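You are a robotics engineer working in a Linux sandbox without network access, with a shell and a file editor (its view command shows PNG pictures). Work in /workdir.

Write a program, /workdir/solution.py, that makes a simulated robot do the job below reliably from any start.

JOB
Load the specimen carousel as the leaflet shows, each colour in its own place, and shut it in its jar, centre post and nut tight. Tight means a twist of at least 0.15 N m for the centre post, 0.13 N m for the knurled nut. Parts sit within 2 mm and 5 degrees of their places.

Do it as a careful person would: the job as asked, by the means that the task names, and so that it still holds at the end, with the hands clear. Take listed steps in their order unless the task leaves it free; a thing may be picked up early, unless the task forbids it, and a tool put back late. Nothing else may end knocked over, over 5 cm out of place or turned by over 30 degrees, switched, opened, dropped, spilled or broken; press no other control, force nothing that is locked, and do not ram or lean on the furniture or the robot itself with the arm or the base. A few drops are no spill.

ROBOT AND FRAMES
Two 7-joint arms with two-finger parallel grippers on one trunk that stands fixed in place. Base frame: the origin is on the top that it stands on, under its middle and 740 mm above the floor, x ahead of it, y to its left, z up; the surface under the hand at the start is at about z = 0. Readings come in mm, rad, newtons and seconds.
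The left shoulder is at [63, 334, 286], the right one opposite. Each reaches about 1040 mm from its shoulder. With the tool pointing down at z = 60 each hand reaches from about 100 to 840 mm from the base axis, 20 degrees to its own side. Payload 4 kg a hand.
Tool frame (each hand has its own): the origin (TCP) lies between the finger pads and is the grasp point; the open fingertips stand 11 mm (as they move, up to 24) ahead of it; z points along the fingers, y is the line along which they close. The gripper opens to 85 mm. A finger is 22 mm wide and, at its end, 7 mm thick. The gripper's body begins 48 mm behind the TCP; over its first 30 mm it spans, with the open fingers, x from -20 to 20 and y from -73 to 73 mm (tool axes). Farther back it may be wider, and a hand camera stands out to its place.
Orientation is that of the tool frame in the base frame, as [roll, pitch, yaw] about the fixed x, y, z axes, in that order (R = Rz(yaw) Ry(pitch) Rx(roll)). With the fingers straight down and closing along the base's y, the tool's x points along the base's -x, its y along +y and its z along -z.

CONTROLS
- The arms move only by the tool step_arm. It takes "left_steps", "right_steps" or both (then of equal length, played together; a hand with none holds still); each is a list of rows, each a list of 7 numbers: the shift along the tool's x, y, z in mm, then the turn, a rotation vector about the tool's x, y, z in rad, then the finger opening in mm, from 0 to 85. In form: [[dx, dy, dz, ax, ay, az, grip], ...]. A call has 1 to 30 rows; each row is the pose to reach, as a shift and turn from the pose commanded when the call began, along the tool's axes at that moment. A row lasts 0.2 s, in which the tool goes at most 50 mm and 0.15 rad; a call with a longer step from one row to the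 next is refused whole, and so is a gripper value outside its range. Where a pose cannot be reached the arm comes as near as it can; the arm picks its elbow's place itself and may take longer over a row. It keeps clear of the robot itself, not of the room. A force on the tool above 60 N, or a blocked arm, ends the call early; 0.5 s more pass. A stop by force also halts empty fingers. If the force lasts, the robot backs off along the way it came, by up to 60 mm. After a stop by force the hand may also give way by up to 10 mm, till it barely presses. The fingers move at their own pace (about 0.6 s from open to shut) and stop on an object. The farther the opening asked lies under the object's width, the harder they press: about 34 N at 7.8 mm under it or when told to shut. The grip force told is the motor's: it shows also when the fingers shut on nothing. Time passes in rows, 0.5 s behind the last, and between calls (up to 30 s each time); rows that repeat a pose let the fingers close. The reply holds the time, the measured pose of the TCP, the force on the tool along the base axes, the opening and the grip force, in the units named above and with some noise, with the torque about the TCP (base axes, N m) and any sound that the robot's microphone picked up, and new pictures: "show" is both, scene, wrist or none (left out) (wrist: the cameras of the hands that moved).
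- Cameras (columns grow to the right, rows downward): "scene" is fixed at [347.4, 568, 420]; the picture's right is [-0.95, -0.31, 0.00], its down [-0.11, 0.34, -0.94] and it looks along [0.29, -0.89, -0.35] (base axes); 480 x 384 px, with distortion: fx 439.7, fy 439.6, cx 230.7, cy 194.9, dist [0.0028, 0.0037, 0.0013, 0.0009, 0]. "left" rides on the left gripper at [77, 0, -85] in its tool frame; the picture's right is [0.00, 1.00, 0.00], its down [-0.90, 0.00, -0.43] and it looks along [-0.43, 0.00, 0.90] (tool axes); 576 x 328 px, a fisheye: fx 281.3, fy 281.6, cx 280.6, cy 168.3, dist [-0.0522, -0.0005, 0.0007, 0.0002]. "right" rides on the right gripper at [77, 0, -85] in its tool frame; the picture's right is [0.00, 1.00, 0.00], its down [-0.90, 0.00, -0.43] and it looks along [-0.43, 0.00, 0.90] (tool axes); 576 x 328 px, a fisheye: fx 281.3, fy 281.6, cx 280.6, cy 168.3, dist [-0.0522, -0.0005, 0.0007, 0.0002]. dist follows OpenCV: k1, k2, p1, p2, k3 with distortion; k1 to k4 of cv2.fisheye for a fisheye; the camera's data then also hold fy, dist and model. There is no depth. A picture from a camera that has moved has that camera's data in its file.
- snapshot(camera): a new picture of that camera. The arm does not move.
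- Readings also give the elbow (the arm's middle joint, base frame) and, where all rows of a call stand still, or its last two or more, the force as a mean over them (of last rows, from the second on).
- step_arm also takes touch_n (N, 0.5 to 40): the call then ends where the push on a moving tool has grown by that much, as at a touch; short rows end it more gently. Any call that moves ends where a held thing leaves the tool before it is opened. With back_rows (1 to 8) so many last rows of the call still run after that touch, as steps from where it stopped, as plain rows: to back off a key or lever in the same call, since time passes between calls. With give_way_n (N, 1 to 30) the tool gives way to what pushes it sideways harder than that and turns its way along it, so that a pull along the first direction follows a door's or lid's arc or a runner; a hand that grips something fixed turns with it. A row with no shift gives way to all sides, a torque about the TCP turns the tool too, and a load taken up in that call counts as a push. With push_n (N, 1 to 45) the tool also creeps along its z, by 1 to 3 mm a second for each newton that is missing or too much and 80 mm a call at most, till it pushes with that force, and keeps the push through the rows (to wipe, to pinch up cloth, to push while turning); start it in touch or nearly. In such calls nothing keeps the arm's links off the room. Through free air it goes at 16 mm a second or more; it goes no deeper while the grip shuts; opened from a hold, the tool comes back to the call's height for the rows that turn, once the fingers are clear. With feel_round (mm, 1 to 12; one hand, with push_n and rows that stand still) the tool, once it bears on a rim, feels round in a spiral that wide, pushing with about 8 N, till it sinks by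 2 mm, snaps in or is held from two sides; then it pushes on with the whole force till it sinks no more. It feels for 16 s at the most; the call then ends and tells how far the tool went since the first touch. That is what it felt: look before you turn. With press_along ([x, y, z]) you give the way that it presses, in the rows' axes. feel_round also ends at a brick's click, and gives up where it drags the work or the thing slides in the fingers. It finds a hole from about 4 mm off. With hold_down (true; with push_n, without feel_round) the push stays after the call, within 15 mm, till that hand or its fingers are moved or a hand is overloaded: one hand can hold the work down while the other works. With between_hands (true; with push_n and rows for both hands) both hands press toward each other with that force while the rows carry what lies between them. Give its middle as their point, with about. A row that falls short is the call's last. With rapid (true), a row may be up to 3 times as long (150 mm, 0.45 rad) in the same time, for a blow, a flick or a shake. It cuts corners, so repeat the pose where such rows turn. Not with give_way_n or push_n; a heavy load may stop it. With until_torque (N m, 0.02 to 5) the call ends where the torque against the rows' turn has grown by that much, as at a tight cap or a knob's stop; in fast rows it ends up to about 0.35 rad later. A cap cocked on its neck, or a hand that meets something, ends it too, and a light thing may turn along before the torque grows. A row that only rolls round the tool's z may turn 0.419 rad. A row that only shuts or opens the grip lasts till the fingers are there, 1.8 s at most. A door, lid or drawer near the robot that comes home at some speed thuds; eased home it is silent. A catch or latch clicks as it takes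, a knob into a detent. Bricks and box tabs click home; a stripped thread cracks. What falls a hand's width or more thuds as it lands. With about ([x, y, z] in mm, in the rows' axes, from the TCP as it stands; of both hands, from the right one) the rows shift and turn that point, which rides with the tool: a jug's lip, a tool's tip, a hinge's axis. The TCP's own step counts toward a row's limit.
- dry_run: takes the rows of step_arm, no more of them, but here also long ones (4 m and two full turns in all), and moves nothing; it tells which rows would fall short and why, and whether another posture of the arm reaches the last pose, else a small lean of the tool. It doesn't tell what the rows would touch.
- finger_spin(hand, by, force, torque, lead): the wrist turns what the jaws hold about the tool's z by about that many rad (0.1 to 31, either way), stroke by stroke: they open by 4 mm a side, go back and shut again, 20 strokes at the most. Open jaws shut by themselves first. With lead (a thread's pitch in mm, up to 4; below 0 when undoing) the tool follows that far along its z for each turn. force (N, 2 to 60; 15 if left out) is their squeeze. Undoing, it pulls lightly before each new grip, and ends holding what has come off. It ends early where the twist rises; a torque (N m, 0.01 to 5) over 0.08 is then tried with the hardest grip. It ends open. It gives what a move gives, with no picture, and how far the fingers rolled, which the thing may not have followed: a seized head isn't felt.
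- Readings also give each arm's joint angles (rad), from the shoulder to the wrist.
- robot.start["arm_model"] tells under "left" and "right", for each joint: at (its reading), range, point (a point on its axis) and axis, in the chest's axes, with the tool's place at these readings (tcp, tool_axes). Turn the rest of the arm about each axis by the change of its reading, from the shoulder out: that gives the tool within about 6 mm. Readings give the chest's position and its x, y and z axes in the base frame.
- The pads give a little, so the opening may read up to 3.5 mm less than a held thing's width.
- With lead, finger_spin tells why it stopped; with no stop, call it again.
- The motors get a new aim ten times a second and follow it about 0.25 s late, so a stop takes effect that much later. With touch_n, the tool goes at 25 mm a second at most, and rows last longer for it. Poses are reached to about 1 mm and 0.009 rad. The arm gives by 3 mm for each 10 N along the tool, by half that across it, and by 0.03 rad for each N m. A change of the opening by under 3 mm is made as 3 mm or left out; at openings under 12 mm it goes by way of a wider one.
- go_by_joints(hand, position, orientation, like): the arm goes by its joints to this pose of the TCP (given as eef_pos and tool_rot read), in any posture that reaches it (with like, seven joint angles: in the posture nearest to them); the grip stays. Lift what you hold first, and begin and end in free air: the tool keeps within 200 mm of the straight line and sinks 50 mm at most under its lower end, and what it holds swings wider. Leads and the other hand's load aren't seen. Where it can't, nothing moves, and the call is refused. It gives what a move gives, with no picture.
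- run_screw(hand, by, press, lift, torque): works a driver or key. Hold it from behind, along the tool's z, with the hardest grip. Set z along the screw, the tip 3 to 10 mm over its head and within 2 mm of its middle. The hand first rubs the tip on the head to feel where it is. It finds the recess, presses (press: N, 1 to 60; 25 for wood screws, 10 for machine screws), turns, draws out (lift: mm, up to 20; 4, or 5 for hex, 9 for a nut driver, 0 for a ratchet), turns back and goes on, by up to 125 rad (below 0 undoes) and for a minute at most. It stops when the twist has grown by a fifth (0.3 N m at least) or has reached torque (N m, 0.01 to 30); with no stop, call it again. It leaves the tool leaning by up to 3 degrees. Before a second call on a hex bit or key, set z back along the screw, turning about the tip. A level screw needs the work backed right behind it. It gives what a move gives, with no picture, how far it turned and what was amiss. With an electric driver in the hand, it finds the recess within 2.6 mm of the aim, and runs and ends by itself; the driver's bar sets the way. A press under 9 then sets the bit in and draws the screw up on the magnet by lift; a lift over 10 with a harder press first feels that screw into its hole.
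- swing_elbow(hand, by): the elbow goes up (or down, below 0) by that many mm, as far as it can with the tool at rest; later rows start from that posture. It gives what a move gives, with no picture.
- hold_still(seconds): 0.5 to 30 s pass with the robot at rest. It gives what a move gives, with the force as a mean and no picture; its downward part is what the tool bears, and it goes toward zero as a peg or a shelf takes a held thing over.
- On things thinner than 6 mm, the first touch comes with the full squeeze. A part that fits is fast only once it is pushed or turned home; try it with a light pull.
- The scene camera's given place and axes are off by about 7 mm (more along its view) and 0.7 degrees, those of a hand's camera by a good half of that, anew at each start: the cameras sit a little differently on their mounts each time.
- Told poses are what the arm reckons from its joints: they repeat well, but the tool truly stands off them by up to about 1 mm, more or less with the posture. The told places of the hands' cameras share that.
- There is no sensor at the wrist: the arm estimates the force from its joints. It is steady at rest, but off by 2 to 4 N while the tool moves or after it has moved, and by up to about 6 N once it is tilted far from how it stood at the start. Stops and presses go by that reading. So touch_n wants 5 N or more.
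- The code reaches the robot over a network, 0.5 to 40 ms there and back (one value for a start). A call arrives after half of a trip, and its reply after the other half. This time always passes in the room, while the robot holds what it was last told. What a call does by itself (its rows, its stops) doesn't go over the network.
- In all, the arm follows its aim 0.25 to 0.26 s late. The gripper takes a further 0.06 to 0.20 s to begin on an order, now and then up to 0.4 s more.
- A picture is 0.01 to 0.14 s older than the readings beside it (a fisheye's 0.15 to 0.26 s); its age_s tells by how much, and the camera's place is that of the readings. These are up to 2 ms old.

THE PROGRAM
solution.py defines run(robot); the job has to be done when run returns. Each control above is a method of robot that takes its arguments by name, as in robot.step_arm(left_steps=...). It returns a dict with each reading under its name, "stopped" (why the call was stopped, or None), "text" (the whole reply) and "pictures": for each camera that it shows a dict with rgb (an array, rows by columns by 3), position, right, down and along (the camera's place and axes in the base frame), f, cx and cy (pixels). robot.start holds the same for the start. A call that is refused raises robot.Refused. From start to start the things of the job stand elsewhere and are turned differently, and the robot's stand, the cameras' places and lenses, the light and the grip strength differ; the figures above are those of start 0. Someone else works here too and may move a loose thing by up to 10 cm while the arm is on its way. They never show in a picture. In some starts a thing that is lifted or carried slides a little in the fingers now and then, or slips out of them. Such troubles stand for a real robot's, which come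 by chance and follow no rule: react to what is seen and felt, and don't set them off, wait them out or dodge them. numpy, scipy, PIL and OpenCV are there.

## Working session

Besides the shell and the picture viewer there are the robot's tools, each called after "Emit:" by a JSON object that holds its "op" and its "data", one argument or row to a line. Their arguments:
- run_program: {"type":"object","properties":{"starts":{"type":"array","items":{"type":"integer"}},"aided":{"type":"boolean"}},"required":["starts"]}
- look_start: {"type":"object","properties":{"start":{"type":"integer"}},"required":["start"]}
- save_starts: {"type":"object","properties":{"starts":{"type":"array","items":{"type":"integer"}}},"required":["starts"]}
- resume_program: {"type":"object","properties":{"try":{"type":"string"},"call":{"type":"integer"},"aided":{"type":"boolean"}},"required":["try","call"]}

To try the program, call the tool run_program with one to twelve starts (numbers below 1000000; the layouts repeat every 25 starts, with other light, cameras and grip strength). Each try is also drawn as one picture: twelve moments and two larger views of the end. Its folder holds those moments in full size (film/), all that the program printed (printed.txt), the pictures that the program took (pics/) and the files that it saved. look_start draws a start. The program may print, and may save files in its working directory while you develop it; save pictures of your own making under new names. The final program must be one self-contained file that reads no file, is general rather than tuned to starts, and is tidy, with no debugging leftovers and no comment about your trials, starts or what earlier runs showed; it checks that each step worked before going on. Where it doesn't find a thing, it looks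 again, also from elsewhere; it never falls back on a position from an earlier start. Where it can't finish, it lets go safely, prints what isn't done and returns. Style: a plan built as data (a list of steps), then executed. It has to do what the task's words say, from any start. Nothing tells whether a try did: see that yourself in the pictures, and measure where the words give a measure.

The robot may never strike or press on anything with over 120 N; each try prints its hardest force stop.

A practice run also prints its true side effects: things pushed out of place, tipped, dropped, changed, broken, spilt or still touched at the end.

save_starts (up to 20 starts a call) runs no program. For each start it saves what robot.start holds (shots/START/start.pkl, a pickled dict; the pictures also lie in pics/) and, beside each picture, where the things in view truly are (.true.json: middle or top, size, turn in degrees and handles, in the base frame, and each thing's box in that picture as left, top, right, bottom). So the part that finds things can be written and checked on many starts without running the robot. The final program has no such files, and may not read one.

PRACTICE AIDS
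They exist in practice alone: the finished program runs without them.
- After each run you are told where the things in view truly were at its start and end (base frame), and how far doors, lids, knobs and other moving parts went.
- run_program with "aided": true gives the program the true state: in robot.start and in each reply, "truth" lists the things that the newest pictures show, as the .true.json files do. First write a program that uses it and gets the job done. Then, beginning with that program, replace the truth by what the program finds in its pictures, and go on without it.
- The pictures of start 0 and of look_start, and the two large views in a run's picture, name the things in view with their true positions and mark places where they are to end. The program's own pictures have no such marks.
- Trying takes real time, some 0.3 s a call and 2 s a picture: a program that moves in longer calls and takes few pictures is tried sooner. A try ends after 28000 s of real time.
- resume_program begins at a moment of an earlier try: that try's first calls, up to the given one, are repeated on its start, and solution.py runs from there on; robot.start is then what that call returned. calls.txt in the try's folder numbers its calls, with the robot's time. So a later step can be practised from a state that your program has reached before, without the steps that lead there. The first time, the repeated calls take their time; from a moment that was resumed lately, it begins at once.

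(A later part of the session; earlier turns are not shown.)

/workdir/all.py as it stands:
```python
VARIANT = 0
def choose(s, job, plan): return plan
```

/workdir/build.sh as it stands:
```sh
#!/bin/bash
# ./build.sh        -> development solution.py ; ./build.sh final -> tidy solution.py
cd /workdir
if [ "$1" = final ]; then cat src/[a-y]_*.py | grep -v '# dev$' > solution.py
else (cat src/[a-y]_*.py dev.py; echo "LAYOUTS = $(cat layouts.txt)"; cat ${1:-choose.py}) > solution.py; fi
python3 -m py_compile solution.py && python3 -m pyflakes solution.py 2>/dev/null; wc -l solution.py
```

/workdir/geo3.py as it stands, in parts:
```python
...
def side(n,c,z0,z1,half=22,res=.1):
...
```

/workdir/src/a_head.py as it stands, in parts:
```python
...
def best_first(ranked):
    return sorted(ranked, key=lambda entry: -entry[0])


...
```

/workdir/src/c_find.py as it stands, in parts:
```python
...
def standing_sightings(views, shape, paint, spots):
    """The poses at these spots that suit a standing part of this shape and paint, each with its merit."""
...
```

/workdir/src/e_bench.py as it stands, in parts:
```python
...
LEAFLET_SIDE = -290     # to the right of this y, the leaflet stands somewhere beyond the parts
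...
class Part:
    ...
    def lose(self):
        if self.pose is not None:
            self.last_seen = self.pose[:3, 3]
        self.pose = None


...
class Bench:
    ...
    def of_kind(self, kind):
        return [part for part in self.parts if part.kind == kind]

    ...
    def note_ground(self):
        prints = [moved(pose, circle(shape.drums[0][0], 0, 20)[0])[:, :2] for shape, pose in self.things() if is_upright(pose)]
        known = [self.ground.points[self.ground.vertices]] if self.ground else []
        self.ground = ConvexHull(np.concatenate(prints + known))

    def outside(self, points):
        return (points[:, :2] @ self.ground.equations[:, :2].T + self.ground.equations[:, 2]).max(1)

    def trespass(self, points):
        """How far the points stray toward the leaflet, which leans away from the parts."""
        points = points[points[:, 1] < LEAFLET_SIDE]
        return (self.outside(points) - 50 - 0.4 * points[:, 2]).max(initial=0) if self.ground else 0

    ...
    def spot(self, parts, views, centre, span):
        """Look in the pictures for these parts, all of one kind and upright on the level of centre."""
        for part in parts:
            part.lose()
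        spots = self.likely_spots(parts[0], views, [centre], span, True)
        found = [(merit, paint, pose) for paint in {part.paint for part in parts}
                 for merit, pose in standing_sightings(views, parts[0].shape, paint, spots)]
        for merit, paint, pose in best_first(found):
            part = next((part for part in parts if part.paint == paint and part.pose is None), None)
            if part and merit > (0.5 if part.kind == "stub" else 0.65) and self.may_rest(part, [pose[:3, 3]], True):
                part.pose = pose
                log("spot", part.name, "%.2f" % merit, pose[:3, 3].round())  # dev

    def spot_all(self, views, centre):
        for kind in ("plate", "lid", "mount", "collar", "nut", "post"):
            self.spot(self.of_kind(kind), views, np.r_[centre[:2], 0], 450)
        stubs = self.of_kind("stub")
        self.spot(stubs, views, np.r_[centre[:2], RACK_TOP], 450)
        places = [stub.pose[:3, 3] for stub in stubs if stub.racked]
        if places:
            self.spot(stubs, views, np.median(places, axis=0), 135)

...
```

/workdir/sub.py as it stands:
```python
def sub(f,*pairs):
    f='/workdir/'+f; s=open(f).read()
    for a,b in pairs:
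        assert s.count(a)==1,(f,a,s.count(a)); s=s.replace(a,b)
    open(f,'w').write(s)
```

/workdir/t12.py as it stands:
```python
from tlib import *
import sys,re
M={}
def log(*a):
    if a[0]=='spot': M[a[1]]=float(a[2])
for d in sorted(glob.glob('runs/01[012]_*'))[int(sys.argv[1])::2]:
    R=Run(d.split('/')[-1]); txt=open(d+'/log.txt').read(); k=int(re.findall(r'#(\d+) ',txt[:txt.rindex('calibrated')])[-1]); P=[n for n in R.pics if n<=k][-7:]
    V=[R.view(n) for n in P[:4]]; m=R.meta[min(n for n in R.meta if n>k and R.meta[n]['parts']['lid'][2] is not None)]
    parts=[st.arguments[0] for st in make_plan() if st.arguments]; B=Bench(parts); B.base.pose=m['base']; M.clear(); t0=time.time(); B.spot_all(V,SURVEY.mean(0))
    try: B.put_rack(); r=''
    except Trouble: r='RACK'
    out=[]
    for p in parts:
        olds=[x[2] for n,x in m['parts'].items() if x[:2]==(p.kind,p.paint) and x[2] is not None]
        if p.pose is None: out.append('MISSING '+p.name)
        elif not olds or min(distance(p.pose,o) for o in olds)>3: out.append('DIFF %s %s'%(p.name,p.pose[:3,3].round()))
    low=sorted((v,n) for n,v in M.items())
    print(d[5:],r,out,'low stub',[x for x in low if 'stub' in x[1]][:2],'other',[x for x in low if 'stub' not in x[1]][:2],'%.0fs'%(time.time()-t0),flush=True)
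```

```bash
cd /workdir; python3 - <<'E'
from sub import sub
sub('src/e_bench.py',
("""        found = [(merit, paint, pose) for paint in {part.paint for part in parts}
                 for merit, pose in standing_sightings(views, parts[0].shape, paint, spots)]
        for merit, paint, pose in best_first(found):
""","""        found = [(merit - self.outlying(pose[:3, 3]) / 300, merit, paint, pose) for paint in {part.paint for part in parts}
                 for merit, pose in standing_sightings(views, parts[0].shape, paint, spots)]
        for _, merit, paint, pose in best_first(found):
"""),
("""        for kind in ("plate", "lid", "mount", "collar", "nut", "post"):
            self.spot(self.of_kind(kind), views, np.r_[centre[:2], 0], 450)
        stubs""","""        \"\"\"Find every part. Those that the leaflet's pictures can pass for come last, when the ground is known.\"\"\"
        self.ground = self.rack.pose = None
        for part in self.parts:
            part.lose()
        for kind in ("plate", "lid", "collar", "post", "mount", "nut"):
            self.spot(self.of_kind(kind), views, np.r_[centre[:2], 0], 450)
            self.note_ground()
        stubs"""),
("""    def trespass(self, points):""","""    def outlying(self, spot):
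        \"\"\"How far a spot lies off the known ground on the leaflet's side.\"\"\"
        return max(self.outside(spot[None])[0], 0) if self.ground and spot[1] < LEAFLET_SIDE else 0

    def trespass(self, points):"""))
E
(python3 t12.py 0 > /tmp/t12a.txt 2>&1 &) ; python3 t12.py 1 > /tmp/t12b.txt 2>&1; sleep 20; cat /tmp/t12a.txt /tmp/t12b.txt | cut -c1-210
```

```text
spot plate 0.84 [ 350. -147.    0.]
spot lid 0.92 [ 736. -549.    0.]
spot black mount's collar 0.99 [ 743. -214.    0.]
spot red mount's collar 0.98 [ 761. -302.    0.]
spot green mount's collar 0.83 [ 945. -435.    0.]
spot centre post 0.86 [ 518. -234.    0.]
spot black mount 0.97 [ 866. -503.    0.]
spot green mount 0.94 [ 852. -367.    0.]
spot red mount 0.93 [ 719. -275.    0.]
spot knurled nut 0.85 [ 644. -199.    0.]
spot green stub 0.83 [498. -14.  12.]
spot purple stub 0.82 [ 527. -119.   12.]
spot red stub 0.82 [563. -86.  12.]
spot black stub 0.82 [465.  22.  12.]
spot teal stub 0.80 [ 559. -155.   12.]
spot orange stub 0.79 [430. -11.  12.]
spot blue stub 0.78 [531. -50.  12.]
spot yellow stub 0.78 [ 596. -122.   12.]
spot white stub 0.75 [495. -83.  12.]
spot pink stub 0.69 [463. -47.  12.]
spot green stub 0.84 [498. -14.  12.]
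spot purple stub 0.82 [ 527. -119.   12.]
spot red stub 0.82 [563. -86.  12.]
spot black stub 0.81 [465.  22.  12.]
spot blue stub 0.79 [531. -50.  12.]
spot orange stub 0.79 [430. -11.  12.]
spot teal stub 0.79 [ 560. -155.   12.]
spot yellow stub 0.77 [ 596. -122.   12.]
spot white stub 0.75 [495. -83.  12.]
spot pink stub 0.70 [463. -47.  12.]
rack (512.58056640625, -66.05473327636719) (48.950531005859375, 194.2283935546875) 42.096927642822266
010_start213  [] low stub [] other [] 14s
spot plate 0.91 [ 330. -151.    0.]
spot lid 0.87 [ 767. -538.    0.]
spot black mount's collar 0.98 [ 758. -278.    0.]
spot red mount's collar 0.93 [ 922. -480.    0.]
spot green mount's collar 0.91 [ 866. -348.    0.]
spot centre post 0.90 [ 745. -334.    0.]
spot green mount 0.93 [ 843. -399.    0.]
spot red mount 0.93 [ 692. -403.    0.]
spot black mount 0.85 [ 918. -399.    0.]
spot knurled nut 0.88 [ 631. -200.    0.]
spot teal stub 0.88 [ 480. -127.   12.]
spot green stub 0.84 [462.  25.  12.]
spot blue stub 0.82 [483. -19.  12.]
spot yellow stub 0.81 [ 524. -106.   12.]
spot red stub 0.80 [503. -62.  12.]
spot black stub 0.78 [443.  68.  12.]
spot purple stub 0.78 [460. -83.  12.]
spot orange stub 0.78 [398.  49.  12.]
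spot pink stub 0.75 [418.   5.  12.]
spot white stub 0.73 [439. -39.  12.]
spot teal stub 0.89 [ 480. -127.   12.]
spot green stub 0.83 [462.  25.  12.]
spot blue stub 0.83 [483. -18.  12.]
spot yellow stub 0.81 [ 524. -106.   12.]
spot red stub 0.80 [503. -62.  12.]
spot purple stub 0.78 [460. -83.  12.]
spot orange stub 0.77 [398.  49.  12.]
spot pink stub 0.75 [418.   5.  12.]
spot white stub 0.73 [439. -39.  12.]
spot black stub 0.73 [443.  67.  12.]
rack (460.9891357421875, -28.81310272216797) (49.21534729003906, 193.66168212890625) 25.011089324951172
010_start215  [] low stub [] other [] 13s
spot plate 0.87 [ 368. -175.    0.]
spot lid 0.94 [ 735. -549.    0.]
spot black mount's collar 0.99 [ 754. -238.    0.]
spot red mount's collar 0.96 [ 864. -353.    0.]
spot green mount's collar 0.69 [ 944. -458.    0.]
spot centre post 0.92 [ 736. -321.    0.]
spot green mount 0.97 [ 823. -284.    0.]
spot red mount 0.96 [ 703. -290.    0.]
spot black mount 0.88 [ 912. -422.    0.]
spot knurled nut 0.85 [ 655. -177.    0.]
spot red stub 0.90 [565. -61.  12.]
spot teal stub 0.84 [ 571. -129.   12.]
spot blue stub 0.82 [529. -29.  12.]
spot yellow stub 0.81 [602. -92.  12.]
spot purple stub 0.81 [534. -98.  12.]
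spot green stub 0.79 [492.   2.  12.]
spot orange stub 0.78 [424.  -4.  12.]
spot black stub 0.76 [455.  33.  12.]
spot white stub 0.76 [497. -67.  12.]
spot pink stub 0.74 [461. -36.  12.]
spot red stub 0.89 [566. -61.  12.]
spot teal stub 0.86 [ 571. -129.   12.]
spot blue stub 0.82 [529. -29.  12.]
spot purple stub 0.81 [534. -98.  12.]
spot yellow stub 0.80 [602. -92.  12.]
spot green stub 0.79 [492.   1.  12.]
spot orange stub 0.77 [424.  -4.  12.]
spot white stub 0.76 [497. -67.  12.]
spot black stub 0.75 [455.  33.  12.]
spot pink stub 0.74 [461. -36.  12.]
rack (513.0089721679688, -47.95446014404297) (49.001075744628906, 193.48818969726562) 49.76362991333008
010_start217  [] low stub [] other [] 13s
spot plate 0.85 [ 379. -192.    0.]
spot lid 0.92 [ 730. -524.    0.]
spot black mount's collar 0.98 [ 903. -530.    0.]
spot red mount's collar 0.97 [ 785. -301.    0.]
spot green mount's collar 0.95 [ 870. -337.    0.]
spot centre post 0.92 [ 692. -226.    0.]
spot red mount 0.98 [ 707. -287.    0.]
spot green mount 0.92 [ 809. -400.    0.]
spot black mount 0.92 [ 868. -483.    0.]
spot knurled nut 0.82 [ 629. -190.    0.]
spot blue stub 0.89 [522. -31.  12.]
spot purple stub 0.87 [512. -98.  12.]
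spot red stub 0.84 [551. -69.  12.]
spot white stub 0.82 [484. -60.  12.]
spot green stub 0.82 [493.   8.  12.]
spot pink stub 0.81 [454. -21.  12.]
spot orange stub 0.79 [425.  17.  12.]
spot teal stub 0.78 [ 541. -137.   12.]
spot yellow stub 0.76 [ 580. -107.   12.]
spot black stub 0.75 [463.  48.  12.]
spot blue stub 0.89 [522. -31.  12.]
spot purple stub 0.85 [512. -98.  12.]
spot red stub 0.85 [551. -69.  12.]
spot white stub 0.82 [483. -60.  12.]
spot green stub 0.80 [493.   8.  12.]
spot pink stub 0.80 [454. -22.  12.]
spot orange stub 0.79 [425.  17.  12.]
spot teal stub 0.77 [ 541. -137.   12.]
spot yellow stub 0.76 [ 580. -107.   12.]
spot black stub 0.75 [463.  48.  12.]
rack (502.08404541015625, -44.18482971191406) (49.02858352661133, 195.15780639648438) 37.059486389160156
010_start219  [] low stub [] other [] 13s
spot plate 0.91 [ 317. -123.    0.]
spot lid 0.91 [ 761. -556.    0.]
spot black mount's collar 0.99 [ 795. -279.    0.]
spot red mount's collar 0.94 [ 911. -482.    0.]
spot green mount's collar 0.99 [ 865. -375.    0.]
spot centre post 0.92 [ 716. -329.    0.]
spot red mount 0.94 [ 706. -400.    0.]
spot green mount 0.96 [ 850. -317.    0.]
spot black mount 0.86 [ 925. -392.    0.]
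spot knurled nut 0.85 [ 627. -192.    0.]
spot green stub 0.88 [530.   5.  12.]
spot white stub 0.80 [526. -63.  12.]
spot blue stub 0.79 [562. -31.  12.]
spot teal stub 0.79 [ 589. -135.   12.]
spot purple stub 0.78 [557. -99.  12.]
spot orange stub 0.77 [461.  10.  12.]
spot yellow stub 0.77 [ 625. -103.   12.]
spot red stub 0.77 [593. -68.  12.]
spot pink stub 0.77 [494. -26.  12.]
spot black stub 0.76 [499.  43.  12.]
spot green stub 0.87 [530.   5.  12.]
spot blue stub 0.82 [562. -31.  12.]
spot white stub 0.80 [526. -63.  12.]
spot teal stub 0.79 [ 589. -135.   12.]
spot orange stub 0.79 [461.  10.  12.]
spot purple stub 0.77 [557. -99.  12.]
spot pink stub 0.77 [494. -26.  12.]
spot red stub 0.76 [593. -67.  12.]
spot yellow stub 0.76 [ 625. -103.   12.]
spot black stub 0.73 [499.  43.  12.]
rack (543.69140625, -46.29932403564453) (49.78280258178711, 193.40234375) 41.2791862487793
010_start221  [] low stub [] other [] 13s
spot plate 0.81 [ 346. -133.    0.]
spot lid 0.80 [ 713. -545.    0.]
spot black mount's collar 0.91 [ 749. -242.    0.]
spot red mount's collar 0.93 [ 932. -401.    0.]
spot green mount's collar 0.88 [ 901. -360.    0.]
spot centre post 0.91 [ 656. -243.    0.]
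spot red mount 0.86 [ 769. -308.    0.]
spot green mount 0.78 [ 841. -391.    0.]
spot black mount 0.73 [ 885. -496.    0.]
spot knurled nut 0.82 [ 709. -286.    0.]
spot red stub 0.81 [579. -60.  12.]
spot orange stub 0.80 [442.   8.  12.]
spot white stub 0.79 [511. -60.  12.]
spot pink stub 0.77 [476. -26.  12.]
spot yellow stub 0.77 [613. -93.  12.]
spot blue stub 0.77 [544. -25.  12.]
spot teal stub 0.72 [ 579. -128.   12.]
spot green stub 0.71 [511.   8.  12.]
spot purple stub 0.70 [545. -94.  12.]
spot black stub 0.64 [476.  43.  12.]
spot red stub 0.80 [579. -60.  12.]
spot pink stub 0.78 [476. -26.  12.]
spot orange stub 0.78 [442.   8.  12.]
spot white stub 0.77 [511. -60.  12.]
spot blue stub 0.77 [544. -26.  12.]
spot yellow stub 0.76 [613. -93.  12.]
spot green stub 0.73 [511.   8.  12.]
spot teal stub 0.73 [ 579. -128.   12.]
spot purple stub 0.71 [545. -94.  12.]
spot black stub 0.66 [476.  43.  12.]
rack (527.4000244140625, -42.24382781982422) (49.03938293457031, 193.41188049316406) 45.39790344238281
010_start223  [] low stub [] other [] 12s
spot plate 0.77 [ 386. -202.    0.]
spot lid 0.93 [ 747. -569.    0.]
spot black mount's collar 0.97 [ 764. -293.    0.]
spot red mount's collar 0.96 [ 860. -311.    0.]
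spot green mount's collar 0.79 [ 926. -428.    0.]
spot centre post 0.95 [ 714. -276.    0.]
spot red mount 0.99 [ 791. -347.    0.]
spot black mount 0.97 [ 875. -403.    0.]
spot green mount 0.96 [ 843. -365.    0.]
spot knurled nut 0.86 [ 664. -176.    0.]
spot blue stub 0.92 [523. -15.  12.]
spot red stub 0.86 [563. -41.  12.]
spot purple stub 0.85 [536. -82.  12.]
spot green stub 0.83 [483.  12.  12.]
spot orange stub 0.83 [415.  -2.  12.]
spot teal stub 0.82 [ 577. -109.   12.]
spot pink stub 0.82 [456. -29.  12.]
spot black stub 0.81 [442.  39.  12.]
spot yellow stub 0.80 [604. -68.  12.]
spot white stub 0.77 [496. -55.  12.]
spot blue stub 0.92 [523. -15.  12.]
spot red stub 0.86 [563. -41.  12.]
spot purple stub 0.84 [536. -82.  12.]
spot teal stub 0.84 [ 577. -108.   12.]
spot green stub 0.83 [483.  12.  12.]
spot orange stub 0.83 [415.  -2.  12.]
spot pink stub 0.83 [456. -29.  12.]
spot black stub 0.81 [442.  39.  12.]
spot yellow stub 0.80 [604. -68.  12.]
spot white stub 0.77 [496. -55.  12.]
rack (509.31494140625, -34.76741027832031) (48.869659423828125, 194.38153076171875) 56.44903564453125
011_start0  [] low stub [] other [] 12s
spot plate 0.82 [ 328. -142.    0.]
spot lid 0.85 [ 700. -532.    0.]
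spot black mount's collar 0.96 [ 832. -289.    0.]
spot red mount's collar 0.97 [ 857. -366.    0.]
spot green mount's collar 0.93 [ 921. -480.    0.]
spot centre post 0.85 [ 690. -299.    0.]
spot black mount 0.95 [ 882. -516.    0.]
spot red mount 0.90 [ 745. -372.    0.]
spot green mount 0.83 [ 781. -423.    0.]
spot knurled nut 0.86 [ 747. -245.    0.]
spot blue stub 0.80 [517.   6.  12.]
spot green stub 0.79 [479.  36.  12.]
spot teal stub 0.79 [562. -92.  12.]
spot red stub 0.77 [554. -24.  12.]
spot black stub 0.77 [441.  66.  12.]
spot purple stub 0.76 [524. -62.  12.]
spot yellow stub 0.75 [592. -55.  12.]
spot white stub 0.74 [486. -32.  12.]
spot orange stub 0.74 [411.  29.  12.]
spot pink stub 0.74 [449.  -1.  12.]
spot blue stub 0.81 [517.   6.  12.]
spot green stub 0.79 [479.  36.  12.]
spot red stub 0.79 [554. -24.  12.]
spot teal stub 0.78 [562. -93.  12.]
spot purple stub 0.74 [524. -62.  12.]
spot yellow stub 0.74 [592. -55.  12.]
spot pink stub 0.74 [449.  -1.  12.]
spot white stub 0.74 [486. -32.  12.]
spot orange stub 0.74 [411.  29.  12.]
spot black stub 0.67 [442.  66.  12.]
rack (501.66131591796875, -12.877357482910156) (48.636653900146484, 193.677978515625) 51.14167785644531
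011_start301  ['DIFF black stub [442.  66.  12.]'] low stub [] other [] 12s
spot plate 0.87 [ 319. -126.    0.]
spot lid 0.86 [ 743. -537.    0.]
spot black mount's collar 0.94 [ 752. -256.    0.]
spot red mount's collar 0.93 [ 871. -391.    0.]
spot green mount's collar 0.87 [ 921. -431.    0.]
spot centre post 0.91 [ 695. -267.    0.]
spot green mount 0.88 [ 662. -441.    0.]
spot black mount 0.79 [ 865. -479.    0.]
spot red mount 0.72 [ 807. -408.    0.]
spot knurled nut 0.84 [ 637. -142.    0.]
spot purple stub 0.86 [511. -97.  12.]
spot green stub 0.83 [481.   7.  12.]
spot white stub 0.82 [478. -61.  12.]
spot teal stub 0.81 [ 543. -133.   12.]
spot blue stub 0.78 [514. -29.  12.]
spot pink stub 0.77 [446. -25.  12.]
spot yellow stub 0.77 [ 579. -100.   12.]
spot orange stub 0.76 [413.  10.  12.]
spot red stub 0.76 [546. -65.  12.]
spot black stub 0.65 [449.  44.  12.]
spot purple stub 0.86 [510. -97.  12.]
spot white stub 0.82 [478. -61.  12.]
spot teal stub 0.81 [ 543. -133.   12.]
spot green stub 0.81 [481.   7.  12.]
spot blue stub 0.79 [514. -29.  12.]
spot pink stub 0.78 [446. -25.  12.]
spot orange stub 0.78 [413.  10.  12.]
spot yellow stub 0.77 [ 579. -100.   12.]
spot red stub 0.77 [546. -65.  12.]
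spot black stub 0.66 [449.  44.  12.]
rack (495.74884033203125, -44.764503479003906) (48.72214889526367, 194.0054473876953) 42.03230285644531
011_start303  ['DIFF white stub [478. -61.  12.]'] low stub [] other [] 11s
spot plate 0.78 [ 409. -132.    0.]
spot lid 0.89 [ 848. -557.    0.]
spot black mount's collar 0.89 [ 869. -272.    0.]
spot red mount's collar 0.98 [1002. -435.    0.]
spot green mount's collar 0.94 [ 920. -342.    0.]
spot centre post 0.90 [ 734. -281.    0.]
spot red mount 0.94 [ 745. -376.    0.]
spot green mount 0.90 [ 793. -418.    0.]
spot black mount 0.70 [ 934. -457.    0.]
spot knurled nut 0.85 [ 695. -159.    0.]
spot pink stub 0.77 [485. -30.  12.]
spot green stub 0.76 [520.   3.  12.]
spot blue stub 0.75 [554. -32.  12.]
spot purple stub 0.75 [ 552. -100.   12.]
spot white stub 0.75 [519. -65.  12.]
spot red stub 0.75 [587. -67.  12.]
spot teal stub 0.74 [ 585. -135.   12.]
spot orange stub 0.74 [452.   5.  12.]
spot yellow stub 0.71 [ 620. -102.   12.]
spot black stub 0.66 [487.  39.  12.]
spot pink stub 0.77 [485. -30.  12.]
spot blue stub 0.77 [554. -32.  12.]
spot green stub 0.76 [520.   3.  12.]
spot purple stub 0.76 [ 552. -100.   12.]
spot red stub 0.75 [587. -67.  12.]
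spot white stub 0.75 [519. -65.  12.]
spot orange stub 0.74 [452.   5.  12.]
spot teal stub 0.74 [ 585. -135.   12.]
spot yellow stub 0.69 [ 620. -102.   12.]
spot black stub 0.63 [487.  39.  12.]
rack (535.8143310546875, -48.269737243652344) (49.156192779541016, 193.67543029785156) 43.25916290283203
011_start305  [] low stub [] other [] 12s
spot plate 0.85 [ 355. -153.    0.]
spot lid 0.84 [ 722. -524.    0.]
spot black mount's collar 0.96 [ 931. -479.    0.]
spot red mount's collar 0.91 [ 866. -362.    0.]
spot green mount's collar 0.88 [ 906. -413.    0.]
spot centre post 0.95 [ 682. -212.    0.]
spot red mount 0.91 [ 763. -296.    0.]
spot green mount 0.90 [ 843. -310.    0.]
spot black mount 0.83 [ 858. -447.    0.]
spot knurled nut 0.86 [ 709. -271.    0.]
spot blue stub 0.91 [536.  -7.  12.]
spot green stub 0.90 [500.  24.  12.]
spot red stub 0.84 [573. -38.  12.]
spot white stub 0.83 [505. -44.  12.]
spot black stub 0.83 [463.  57.  12.]
spot teal stub 0.82 [ 579. -106.   12.]
spot yellow stub 0.82 [610. -69.  12.]
spot purple stub 0.81 [542. -75.  12.]
spot orange stub 0.81 [431.  19.  12.]
spot pink stub 0.80 [469. -13.  12.]
spot blue stub 0.91 [536.  -7.  12.]
spot green stub 0.91 [500.  24.  12.]
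spot black stub 0.84 [463.  57.  12.]
spot teal stub 0.83 [ 579. -106.   12.]
spot red stub 0.83 [573. -38.  12.]
spot white stub 0.83 [505. -44.  12.]
spot pink stub 0.83 [469. -13.  12.]
spot yellow stub 0.82 [610. -69.  12.]
spot purple stub 0.81 [542. -75.  12.]
spot orange stub 0.81 [431.  18.  12.]
rack (520.5947875976562, -24.691024780273438) (49.44105529785156, 193.6439208984375) 49.77785110473633
011_start307  [] low stub [] other [] 12s
spot plate 0.79 [ 364. -158.    0.]
spot lid 0.91 [ 757. -535.    0.]
spot black mount's collar 0.94 [ 697. -370.    0.]
spot red mount's collar 0.96 [ 924. -429.    0.]
spot green mount's collar 0.93 [ 902. -362.    0.]
< truncated lines 358-671 >
...4) (49.13063049316406, 194.65707397460938) 35.16615295410156
010_start222  [] low stub [] other [] 13s
spot plate 0.91 [ 304. -151.    0.]
spot lid 0.92 [ 722. -520.    0.]
spot black mount's collar 0.98 [ 754. -301.    0.]
spot red mount's collar 0.97 [ 903. -543.    0.]
spot green mount's collar 0.95 [ 857. -370.    0.]
spot centre post 0.92 [ 713. -225.    0.]
spot red mount 0.98 [ 780. -251.    0.]
spot green mount 0.95 [ 800. -406.    0.]
spot black mount 0.96 [ 907. -402.    0.]
spot knurled nut 0.85 [ 651. -241.    0.]
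spot green stub 0.86 [477.  -5.  12.]
spot black stub 0.81 [445.  32.  12.]
spot yellow stub 0.81 [ 574. -113.   12.]
spot white stub 0.80 [473. -73.  12.]
spot purple stub 0.80 [ 505. -109.   12.]
spot red stub 0.78 [542. -77.  12.]
spot orange stub 0.76 [409.  -1.  12.]
spot teal stub 0.75 [ 538. -145.   12.]
spot pink stub 0.71 [441. -37.  12.]
spot blue stub 0.71 [509. -40.  12.]
spot green stub 0.88 [477.  -5.  12.]
spot yellow stub 0.82 [ 574. -113.   12.]
spot white stub 0.81 [473. -73.  12.]
spot black stub 0.80 [445.  32.  12.]
spot purple stub 0.79 [ 506. -109.   12.]
spot orange stub 0.78 [409.  -1.  12.]
spot blue stub 0.75 [509. -41.  12.]
spot teal stub 0.75 [ 538. -145.   12.]
spot red stub 0.75 [542. -77.  12.]
spot pink stub 0.73 [441. -37.  12.]
rack (491.11981201171875, -56.723854064941406) (49.175113677978516, 193.89996337890625) 41.71946716308594
010_start224  ['DIFF white stub [473. -73.  12.]'] low stub [] other [] 12s
spot plate 0.93 [ 319. -117.    0.]
spot lid 0.93 [ 742. -544.    0.]
spot black mount's collar 0.99 [ 798. -251.    0.]
spot red mount's collar 0.99 [ 879. -379.    0.]
spot green mount's collar 0.90 [ 948. -421.    0.]
spot centre post 0.93 [ 742. -264.    0.]
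spot red mount 0.99 [ 752. -351.    0.]
spot green mount 0.96 [ 803. -316.    0.]
spot black mount 0.91 [ 893. -448.    0.]
spot knurled nut 0.87 [ 653. -194.    0.]
spot red stub 0.91 [610. -72.  12.]
spot green stub 0.90 [543.  -3.  12.]
spot blue stub 0.88 [577. -37.  12.]
spot purple stub 0.86 [ 575. -106.   12.]
spot teal stub 0.86 [ 609. -141.   12.]
spot black stub 0.83 [510.  33.  12.]
spot pink stub 0.78 [508. -36.  12.]
spot yellow stub 0.77 [ 644. -107.   12.]
spot white stub 0.77 [542. -71.  12.]
spot orange stub 0.76 [475.  -2.  12.]
spot red stub 0.91 [610. -72.  12.]
spot green stub 0.91 [543.  -3.  12.]
spot teal stub 0.86 [ 609. -141.   12.]
spot purple stub 0.86 [ 575. -106.   12.]
spot blue stub 0.86 [577. -37.  12.]
spot black stub 0.83 [510.  33.  12.]
spot pink stub 0.78 [508. -36.  12.]
spot white stub 0.78 [542. -71.  12.]
spot orange stub 0.77 [475.  -2.  12.]
spot yellow stub 0.77 [ 644. -107.   12.]
rack (559.2900390625, -53.96855163574219) (48.79070281982422, 193.81016540527344) 43.963043212890625
011_start220  [] low stub [] other [] 12s
spot plate 0.91 [ 320. -126.    0.]
spot lid 0.85 [ 722. -528.    0.]
spot black mount's collar 0.93 [ 755. -229.    0.]
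spot red mount's collar 0.96 [ 750. -318.    0.]
spot green mount's collar 0.97 [ 895. -505.    0.]
spot centre post 0.91 [ 693. -294.    0.]
spot red mount 0.96 [ 783. -398.    0.]
spot green mount 0.84 [ 828. -426.    0.]
spot black mount 0.91 [ 927. -390.    0.]
spot knurled nut 0.81 [ 483. -194.    0.]
spot green stub 0.87 [488.   0.  12.]
spot purple stub 0.87 [ 517. -104.   12.]
spot red stub 0.86 [553. -71.  12.]
spot orange stub 0.84 [419.   4.  12.]
spot blue stub 0.84 [520. -35.  12.]
spot white stub 0.80 [484. -68.  12.]
spot black stub 0.75 [455.  38.  12.]
spot pink stub 0.75 [452. -32.  12.]
spot teal stub 0.74 [ 549. -139.   12.]
spot yellow stub 0.73 [ 585. -107.   12.]
spot purple stub 0.88 [ 517. -104.   12.]
spot red stub 0.86 [553. -71.  12.]
spot green stub 0.86 [488.   0.  12.]
spot orange stub 0.86 [419.   4.  12.]
spot blue stub 0.84 [520. -35.  12.]
spot white stub 0.79 [484. -68.  12.]
spot black stub 0.75 [455.  38.  12.]
spot teal stub 0.75 [ 549. -139.   12.]
spot pink stub 0.74 [452. -32.  12.]
spot yellow stub 0.73 [ 585. -107.   12.]
rack (501.68719482421875, -51.0777587890625) (49.53418731689453, 194.09527587890625) 41.9556770324707
011_start302  [] low stub [] other [] 12s
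spot plate 0.91 [ 316. -126.    0.]
spot lid 0.92 [ 755. -550.    0.]
spot black mount's collar 0.98 [ 773. -286.    0.]
spot red mount's collar 0.97 [ 935. -490.    0.]
spot green mount's collar 0.98 [ 846. -322.    0.]
spot centre post 0.90 [ 601. -244.    0.]
spot red mount 0.95 [ 773. -391.    0.]
spot green mount 0.92 [ 692. -411.    0.]
spot black mount 0.88 [ 908. -410.    0.]
spot knurled nut 0.85 [ 652. -153.    0.]
spot red stub 0.87 [550. -79.  12.]
spot green stub 0.87 [489.  -4.  12.]
spot orange stub 0.80 [421.   4.  12.]
spot purple stub 0.80 [ 512. -109.   12.]
spot yellow stub 0.77 [ 580. -117.   12.]
spot pink stub 0.77 [452. -34.  12.]
spot blue stub 0.75 [519. -41.  12.]
spot white stub 0.74 [482. -72.  12.]
spot teal stub 0.74 [ 542. -147.   12.]
spot black stub 0.71 [459.  34.  12.]
spot red stub 0.88 [550. -79.  12.]
spot green stub 0.86 [490.  -4.  12.]
spot orange stub 0.81 [421.   4.  12.]
spot purple stub 0.81 [ 512. -109.   12.]
spot pink stub 0.77 [452. -34.  12.]
spot blue stub 0.77 [519. -41.  12.]
spot yellow stub 0.76 [ 580. -117.   12.]
spot teal stub 0.75 [ 542. -147.   12.]
spot white stub 0.74 [482. -72.  12.]
spot black stub 0.71 [459.  35.  12.]
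rack (500.5388488769531, -56.22462463378906) (48.885467529296875, 193.4652099609375) 38.582244873046875
011_start304  [] low stub [] other [] 12s
spot plate 0.85 [ 364. -151.    0.]
spot lid 0.93 [ 729. -576.    0.]
spot black mount's collar 0.99 [ 743. -269.    0.]
spot red mount's collar 0.99 [ 914. -391.    0.]
spot green mount's collar 0.96 [ 874. -338.    0.]
spot centre post 0.90 [ 722. -346.    0.]
spot red mount 0.96 [ 709. -405.    0.]
spot black mount 0.91 [ 881. -457.    0.]
spot green mount 0.86 [ 814. -475.    0.]
spot knurled nut 0.81 [ 665. -236.    0.]
spot green stub 0.88 [459.  16.  12.]
spot blue stub 0.85 [497. -13.  12.]
spot teal stub 0.81 [ 543. -111.   12.]
spot yellow stub 0.80 [573. -73.  12.]
spot red stub 0.78 [535. -43.  12.]
spot white stub 0.77 [467. -52.  12.]
spot purple stub 0.76 [505. -81.  12.]
spot pink stub 0.74 [429. -22.  12.]
spot black stub 0.73 [421.  47.  12.]
spot orange stub 0.73 [391.   8.  12.]
spot green stub 0.87 [459.  16.  12.]
spot blue stub 0.86 [497. -13.  12.]
spot teal stub 0.81 [ 543. -111.   12.]
spot red stub 0.79 [535. -43.  12.]
spot yellow stub 0.78 [573. -73.  12.]
spot white stub 0.77 [467. -52.  12.]
spot purple stub 0.75 [505. -81.  12.]
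spot black stub 0.73 [421.  47.  12.]
spot orange stub 0.73 [391.   8.  12.]
spot pink stub 0.73 [429. -22.  12.]
rack (481.9232177734375, -32.41697692871094) (48.73870086669922, 193.86196899414062) 51.93394088745117
011_start306  ['DIFF white stub [467. -52.  12.]'] low stub [] other [] 12s
spot plate 0.92 [ 307. -135.    0.]
spot lid 0.90 [ 766. -538.    0.]
spot black mount's collar 0.98 [ 777. -239.    0.]
spot red mount's collar 0.99 [ 904. -409.    0.]
spot green mount's collar 0.93 [ 865. -358.    0.]
spot centre post 0.88 [ 577. -178.    0.]
spot red mount 0.95 [ 691. -310.    0.]
spot black mount 0.90 [ 856. -454.    0.]
spot green mount 0.88 [ 826. -417.    0.]
spot knurled nut 0.85 [ 614. -148.    0.]
spot green stub 0.86 [474.   4.  12.]
spot blue stub 0.85 [500. -36.  12.]
spot purple stub 0.80 [ 486. -104.   12.]
spot teal stub 0.80 [ 512. -144.   12.]
spot yellow stub 0.75 [ 553. -118.   12.]
spot orange stub 0.75 [407.  17.  12.]
spot red stub 0.74 [527. -77.  12.]
spot black stub 0.71 [447.  44.  12.]
spot white stub 0.71 [460. -63.  12.]
spot pink stub 0.70 [433. -23.  12.]
spot green stub 0.86 [474.   4.  12.]
spot blue stub 0.82 [500. -36.  12.]
spot teal stub 0.82 [ 512. -144.   12.]
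spot purple stub 0.79 [ 486. -104.   12.]
spot orange stub 0.76 [407.  17.  12.]
spot yellow stub 0.74 [ 553. -118.   12.]
spot red stub 0.74 [527. -77.  12.]
spot pink stub 0.71 [433. -23.  12.]
spot white stub 0.71 [460. -63.  12.]
spot black stub 0.70 [447.  44.  12.]
rack (479.64971923828125, -49.983062744140625) (48.873409271240234, 193.62545776367188) 33.16324234008789
011_start308  ['DIFF white stub [460. -63.  12.]'] low stub [] other [] 12s
spot plate 0.91 [ 328. -141.    0.]
spot lid 0.90 [ 700. -530.    0.]
spot black mount's collar 0.96 [ 832. -288.    0.]
spot red mount's collar 0.97 [ 857. -365.    0.]
spot green mount's collar 0.94 [ 921. -479.    0.]
spot centre post 0.90 [ 690. -298.    0.]
spot red mount 0.96 [ 745. -371.    0.]
spot black mount 0.94 [ 882. -515.    0.]
spot green mount 0.93 [ 781. -422.    0.]
spot knurled nut 0.88 [ 747. -244.    0.]
spot blue stub 0.91 [517.   5.  12.]
spot red stub 0.90 [554. -25.  12.]
spot green stub 0.84 [479.  36.  12.]
spot teal stub 0.83 [562. -93.  12.]
spot white stub 0.81 [487. -32.  12.]
spot orange stub 0.79 [411.  28.  12.]
spot yellow stub 0.79 [592. -55.  12.]
spot pink stub 0.73 [449.  -2.  12.]
spot black stub 0.71 [441.  67.  12.]
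spot purple stub 0.70 [524. -62.  12.]
spot red stub 0.90 [554. -25.  12.]
spot blue stub 0.89 [517.   5.  12.]
spot green stub 0.85 [479.  36.  12.]
spot teal stub 0.82 [562. -93.  12.]
spot white stub 0.82 [487. -32.  12.]
spot orange stub 0.79 [411.  28.  12.]
spot yellow stub 0.78 [592. -55.  12.]
spot pink stub 0.72 [449.  -2.  12.]
spot purple stub 0.72 [524. -62.  12.]
spot black stub 0.71 [441.  67.  12.]
rack (501.3240661621094, -12.905563354492188) (49.289833068847656, 194.45684814453125) 51.19847106933594
011_start326  [] low stub [] other [] 12s
spot plate 0.91 [ 323. -133.    0.]
spot lid 0.90 [ 747. -565.    0.]
spot black mount's collar 0.98 [ 788. -271.    0.]
spot red mount's collar 0.94 [ 931. -474.    0.]
spot green mount's collar 0.90 [ 877. -350.    0.]
spot centre post 0.88 [ 683. -228.    0.]
spot green mount 0.93 [ 736. -391.    0.]
spot black mount 0.89 [ 903. -429.    0.]
spot red mount 0.74 [ 656. -431.    0.]
spot knurled nut 0.87 [ 664. -161.    0.]
spot teal stub 0.87 [ 531. -110.   12.]
spot blue stub 0.84 [501.  -6.  12.]
spot green stub 0.83 [468.  29.  12.]
spot red stub 0.82 [534. -41.  12.]
spot orange stub 0.80 [399.  32.  12.]
spot purple stub 0.79 [499. -75.  12.]
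spot yellow stub 0.79 [567. -77.  12.]
spot white stub 0.79 [465. -39.  12.]
spot pink stub 0.77 [432.  -4.  12.]
spot black stub 0.73 [434.  66.  12.]
spot teal stub 0.87 [ 531. -110.   12.]
spot blue stub 0.84 [501.  -6.  12.]
spot green stub 0.83 [468.  29.  12.]
spot red stub 0.83 [534. -41.  12.]
spot purple stub 0.80 [499. -75.  12.]
spot orange stub 0.80 [399.  32.  12.]
spot yellow stub 0.78 [566. -77.  12.]
spot white stub 0.78 [465. -39.  12.]
spot pink stub 0.77 [432.  -4.  12.]
spot black stub 0.71 [434.  66.  12.]
rack (482.6462097167969, -22.010040283203125) (48.867408752441406, 194.37026977539062) 43.126976013183594
012_start14  [] low stub [] other [] 12s
spot plate 0.91 [ 319. -129.    0.]
spot lid 0.95 [ 741. -553.    0.]
spot black mount's collar 0.98 [ 818. -320.    0.]
spot red mount's collar 0.94 [ 862. -365.    0.]
spot green mount's collar 0.89 [ 942. -412.    0.]
spot centre post 0.93 [ 691. -216.    0.]
spot red mount 0.98 [ 779. -275.    0.]
spot black mount 0.95 [ 873. -459.    0.]
spot green mount 0.91 [ 826. -425.    0.]
spot knurled nut 0.89 [ 719. -258.    0.]
spot red stub 0.91 [602. -71.  12.]
spot blue stub 0.90 [563. -41.  12.]
spot green stub 0.87 [525. -11.  12.]
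spot teal stub 0.83 [ 610. -138.   12.]
spot black stub 0.81 [487.  19.  12.]
spot purple stub 0.78 [ 572. -109.   12.]
spot pink stub 0.77 [496. -50.  12.]
spot white stub 0.77 [534. -79.  12.]
spot orange stub 0.75 [457. -20.  12.]
spot yellow stub 0.75 [ 640. -100.   12.]
spot red stub 0.91 [602. -71.  12.]
spot blue stub 0.89 [563. -41.  12.]
spot green stub 0.86 [525. -11.  12.]
spot teal stub 0.85 [ 610. -138.   12.]
spot black stub 0.80 [487.  19.  12.]
spot pink stub 0.78 [496. -50.  12.]
spot white stub 0.77 [534. -79.  12.]
spot purple stub 0.77 [ 572. -109.   12.]
spot yellow stub 0.76 [ 640. -100.   12.]
spot orange stub 0.75 [457. -20.  12.]
rack (548.2300415039062, -59.805397033691406) (49.42156982421875, 193.70263671875) 52.036216735839844
012_start16  [] low stub [] other [] 12s
spot plate 0.77 [ 349. -161.    0.]
spot lid 0.82 [ 710. -477.    0.]
spot black mount's collar 0.92 [ 794. -303.    0.]
spot red mount's collar 0.91 [ 860. -365.    0.]
spot green mount's collar 0.84 [ 905. -426.    0.]
spot centre post 0.90 [ 727. -294.    0.]
spot red mount 0.95 [ 741. -339.    0.]
spot green mount 0.86 [ 839. -417.    0.]
spot black mount 0.78 [ 862. -552.    0.]
spot knurled nut 0.81 [ 678. -188.    0.]
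spot white stub 0.87 [509. -39.  12.]
spot green stub 0.86 [511.  29.  12.]
spot orange stub 0.83 [443.  32.  12.]
spot blue stub 0.83 [544.  -7.  12.]
spot pink stub 0.78 [476.  -4.  12.]
spot purple stub 0.76 [540. -75.  12.]
spot red stub 0.76 [576. -43.  12.]
spot yellow stub 0.73 [609. -78.  12.]
spot teal stub 0.72 [ 573. -110.   12.]
spot black stub 0.60 [478.  66.  12.]
spot white stub 0.86 [509. -39.  12.]
spot green stub 0.86 [511.  29.  12.]
spot blue stub 0.84 [544.  -7.  12.]
spot orange stub 0.83 [443.  32.  12.]
spot pink stub 0.80 [476.  -4.  12.]
spot purple stub 0.76 [540. -75.  12.]
spot red stub 0.75 [576. -43.  12.]
spot yellow stub 0.73 [609. -78.  12.]
spot teal stub 0.72 [ 573. -110.   12.]
spot black stub 0.63 [478.  66.  12.]
rack (525.63134765625, -22.32324981689453) (48.833980560302734, 194.2023162841797) 42.26527404785156
012_start18  [] low stub [] other [] 12s
spot plate 0.88 [ 319. -116.    0.]
spot lid 0.82 [ 743. -543.    0.]
spot black mount's collar 0.88 [ 798. -249.    0.]
spot red mount's collar 0.90 [ 880. -377.    0.]
spot green mount's collar 0.89 [ 949. -418.    0.]
spot centre post 0.92 [ 742. -263.    0.]
spot green mount 0.91 [ 803. -314.    0.]
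spot red mount 0.90 [ 752. -350.    0.]
spot black mount 0.80 [ 894. -446.    0.]
spot knurled nut 0.83 [ 652. -192.    0.]
spot pink stub 0.79 [507. -35.  12.]
spot purple stub 0.79 [ 575. -104.   12.]
spot white stub 0.78 [541. -70.  12.]
spot orange stub 0.76 [473.  -0.  12.]
spot green stub 0.76 [542.  -1.  12.]
spot blue stub 0.76 [576. -36.  12.]
spot red stub 0.74 [609. -71.  12.]
spot yellow stub 0.69 [ 643. -105.   12.]
spot teal stub 0.67 [ 608. -138.   12.]
spot black stub 0.60 [509.  35.  12.]
spot purple stub 0.79 [ 575. -104.   12.]
spot pink stub 0.79 [507. -35.  12.]
spot white stub 0.78 [541. -70.  12.]
spot green stub 0.77 [542.  -1.  12.]
spot orange stub 0.76 [473.  -0.  12.]
spot blue stub 0.76 [576. -36.  12.]
spot red stub 0.74 [609. -71.  12.]
spot yellow stub 0.69 [ 643. -105.   12.]
spot teal stub 0.66 [ 608. -138.   12.]
spot black stub 0.56 [509.  35.  12.]
rack (558.1464233398438, -52.3739013671875) (50.36958694458008, 193.71157836914062) 43.820064544677734
012_start20  [] low stub [] other [] 12s
```

```bash
cd /workdir; ./build.sh all.py; sed -n 1,400p mock.py | grep -n "argv\|scenario\|SCEN" | head -20; (for s in "1 none" "2 stubs" "3 edge"; do timeout 3000 python3 mock.py $s > "/tmp/mock_${s// /_}.txt" 2>&1; done) > /dev/null 2>&1 &
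(for s in "4 top" "5 moves" "6 parts"; do timeout 3000 python3 mock.py $s > "/tmp/mock_${s// /_}.txt" 2>&1; done) > /dev/null 2>&1 &
sleep 420; tail -n 5 /tmp/mock_*_*.txt | cut -c1-250
```

```text
1685 solution.py
154:SCEN={'none':({},None),
162:    name=sys.argv[2] if len(sys.argv)>2 else 'none'; D='/tmp/mock/'+name; os.makedirs(D,exist_ok=True); os.chdir(D); ev,kinds=SCEN[name]
164:    m=Mock(int(sys.argv[1]),ev); t0=time.time(); S.run(m); m.report(); print('real %.0f'%(time.time()-t0))
==> /tmp/mock_1_none.txt <==
The carousel is loaded and shut in its jar.
calls 193 time 747
plate 0.1; centre post 0.1; black mount 0.1; red mount 0.0; green mount 0.1; black mount's collar 0.1; red mount's collar 0.1; green mount's collar 0.0; yellow stub 1.2; black stub 1.2; orange stub 1.2; blue stub 1.2; white stub 1.2; red stub 1.2; te
real 25

==> /tmp/mock_2_stubs.txt <==

==> /tmp/mock_4_top.txt <==
put the lid in its place: the lid is nowhere to be seen
Not done: put the lid in its place; screw the knurled nut tight
calls 156 time 489
plate 0.0; centre post 0.1; black mount 180.7; red mount 203.0; green mount 392.8; black mount's collar 250.5; red mount's collar 223.0; green mount's collar 280.9; yellow stub 332.6; black stub 317.8; orange stub 234.0; blue stub 347.1; white stub 3
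real 71

==> /tmp/mock_5_moves.txt <==
put the plate in its place: the plate is nowhere to be seen
Not done: put the plate in its place; put the yellow stub in its place; put the black stub in its place; put the orange stub in its place; put the blue stub in its place; put the white stub in its place; put the red stub in its place; put the teal st
calls 93 time 214
plate 0.0; centre post 91.4; black mount 235.9; red mount 124.5; green mount 331.8; black mount's collar 241.7; red mount's collar 186.5; green mount's collar 234.6; yellow stub 270.5; black stub 254.7; orange stub 231.4; blue stub 385.7; white stub 
real 62

==> /tmp/mock_6_parts.txt <==
put the red mount in its place: the red mount is nowhere to be seen
Not done: put the red mount in its place; put the green mount in its place; put the black mount's collar in its place; put the red mount's collar in its place; put the green mount's collar in its place
calls 162 time 479
plate 0.0; centre post 0.1; black mount 0.1; red mount 161.0; green mount 399.5; black mount's collar 239.1; red mount's collar 208.7; green mount's collar 266.8; yellow stub 272.7; black stub 302.1; orange stub 244.0; blue stub 356.1; white stub 432
real 139
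```

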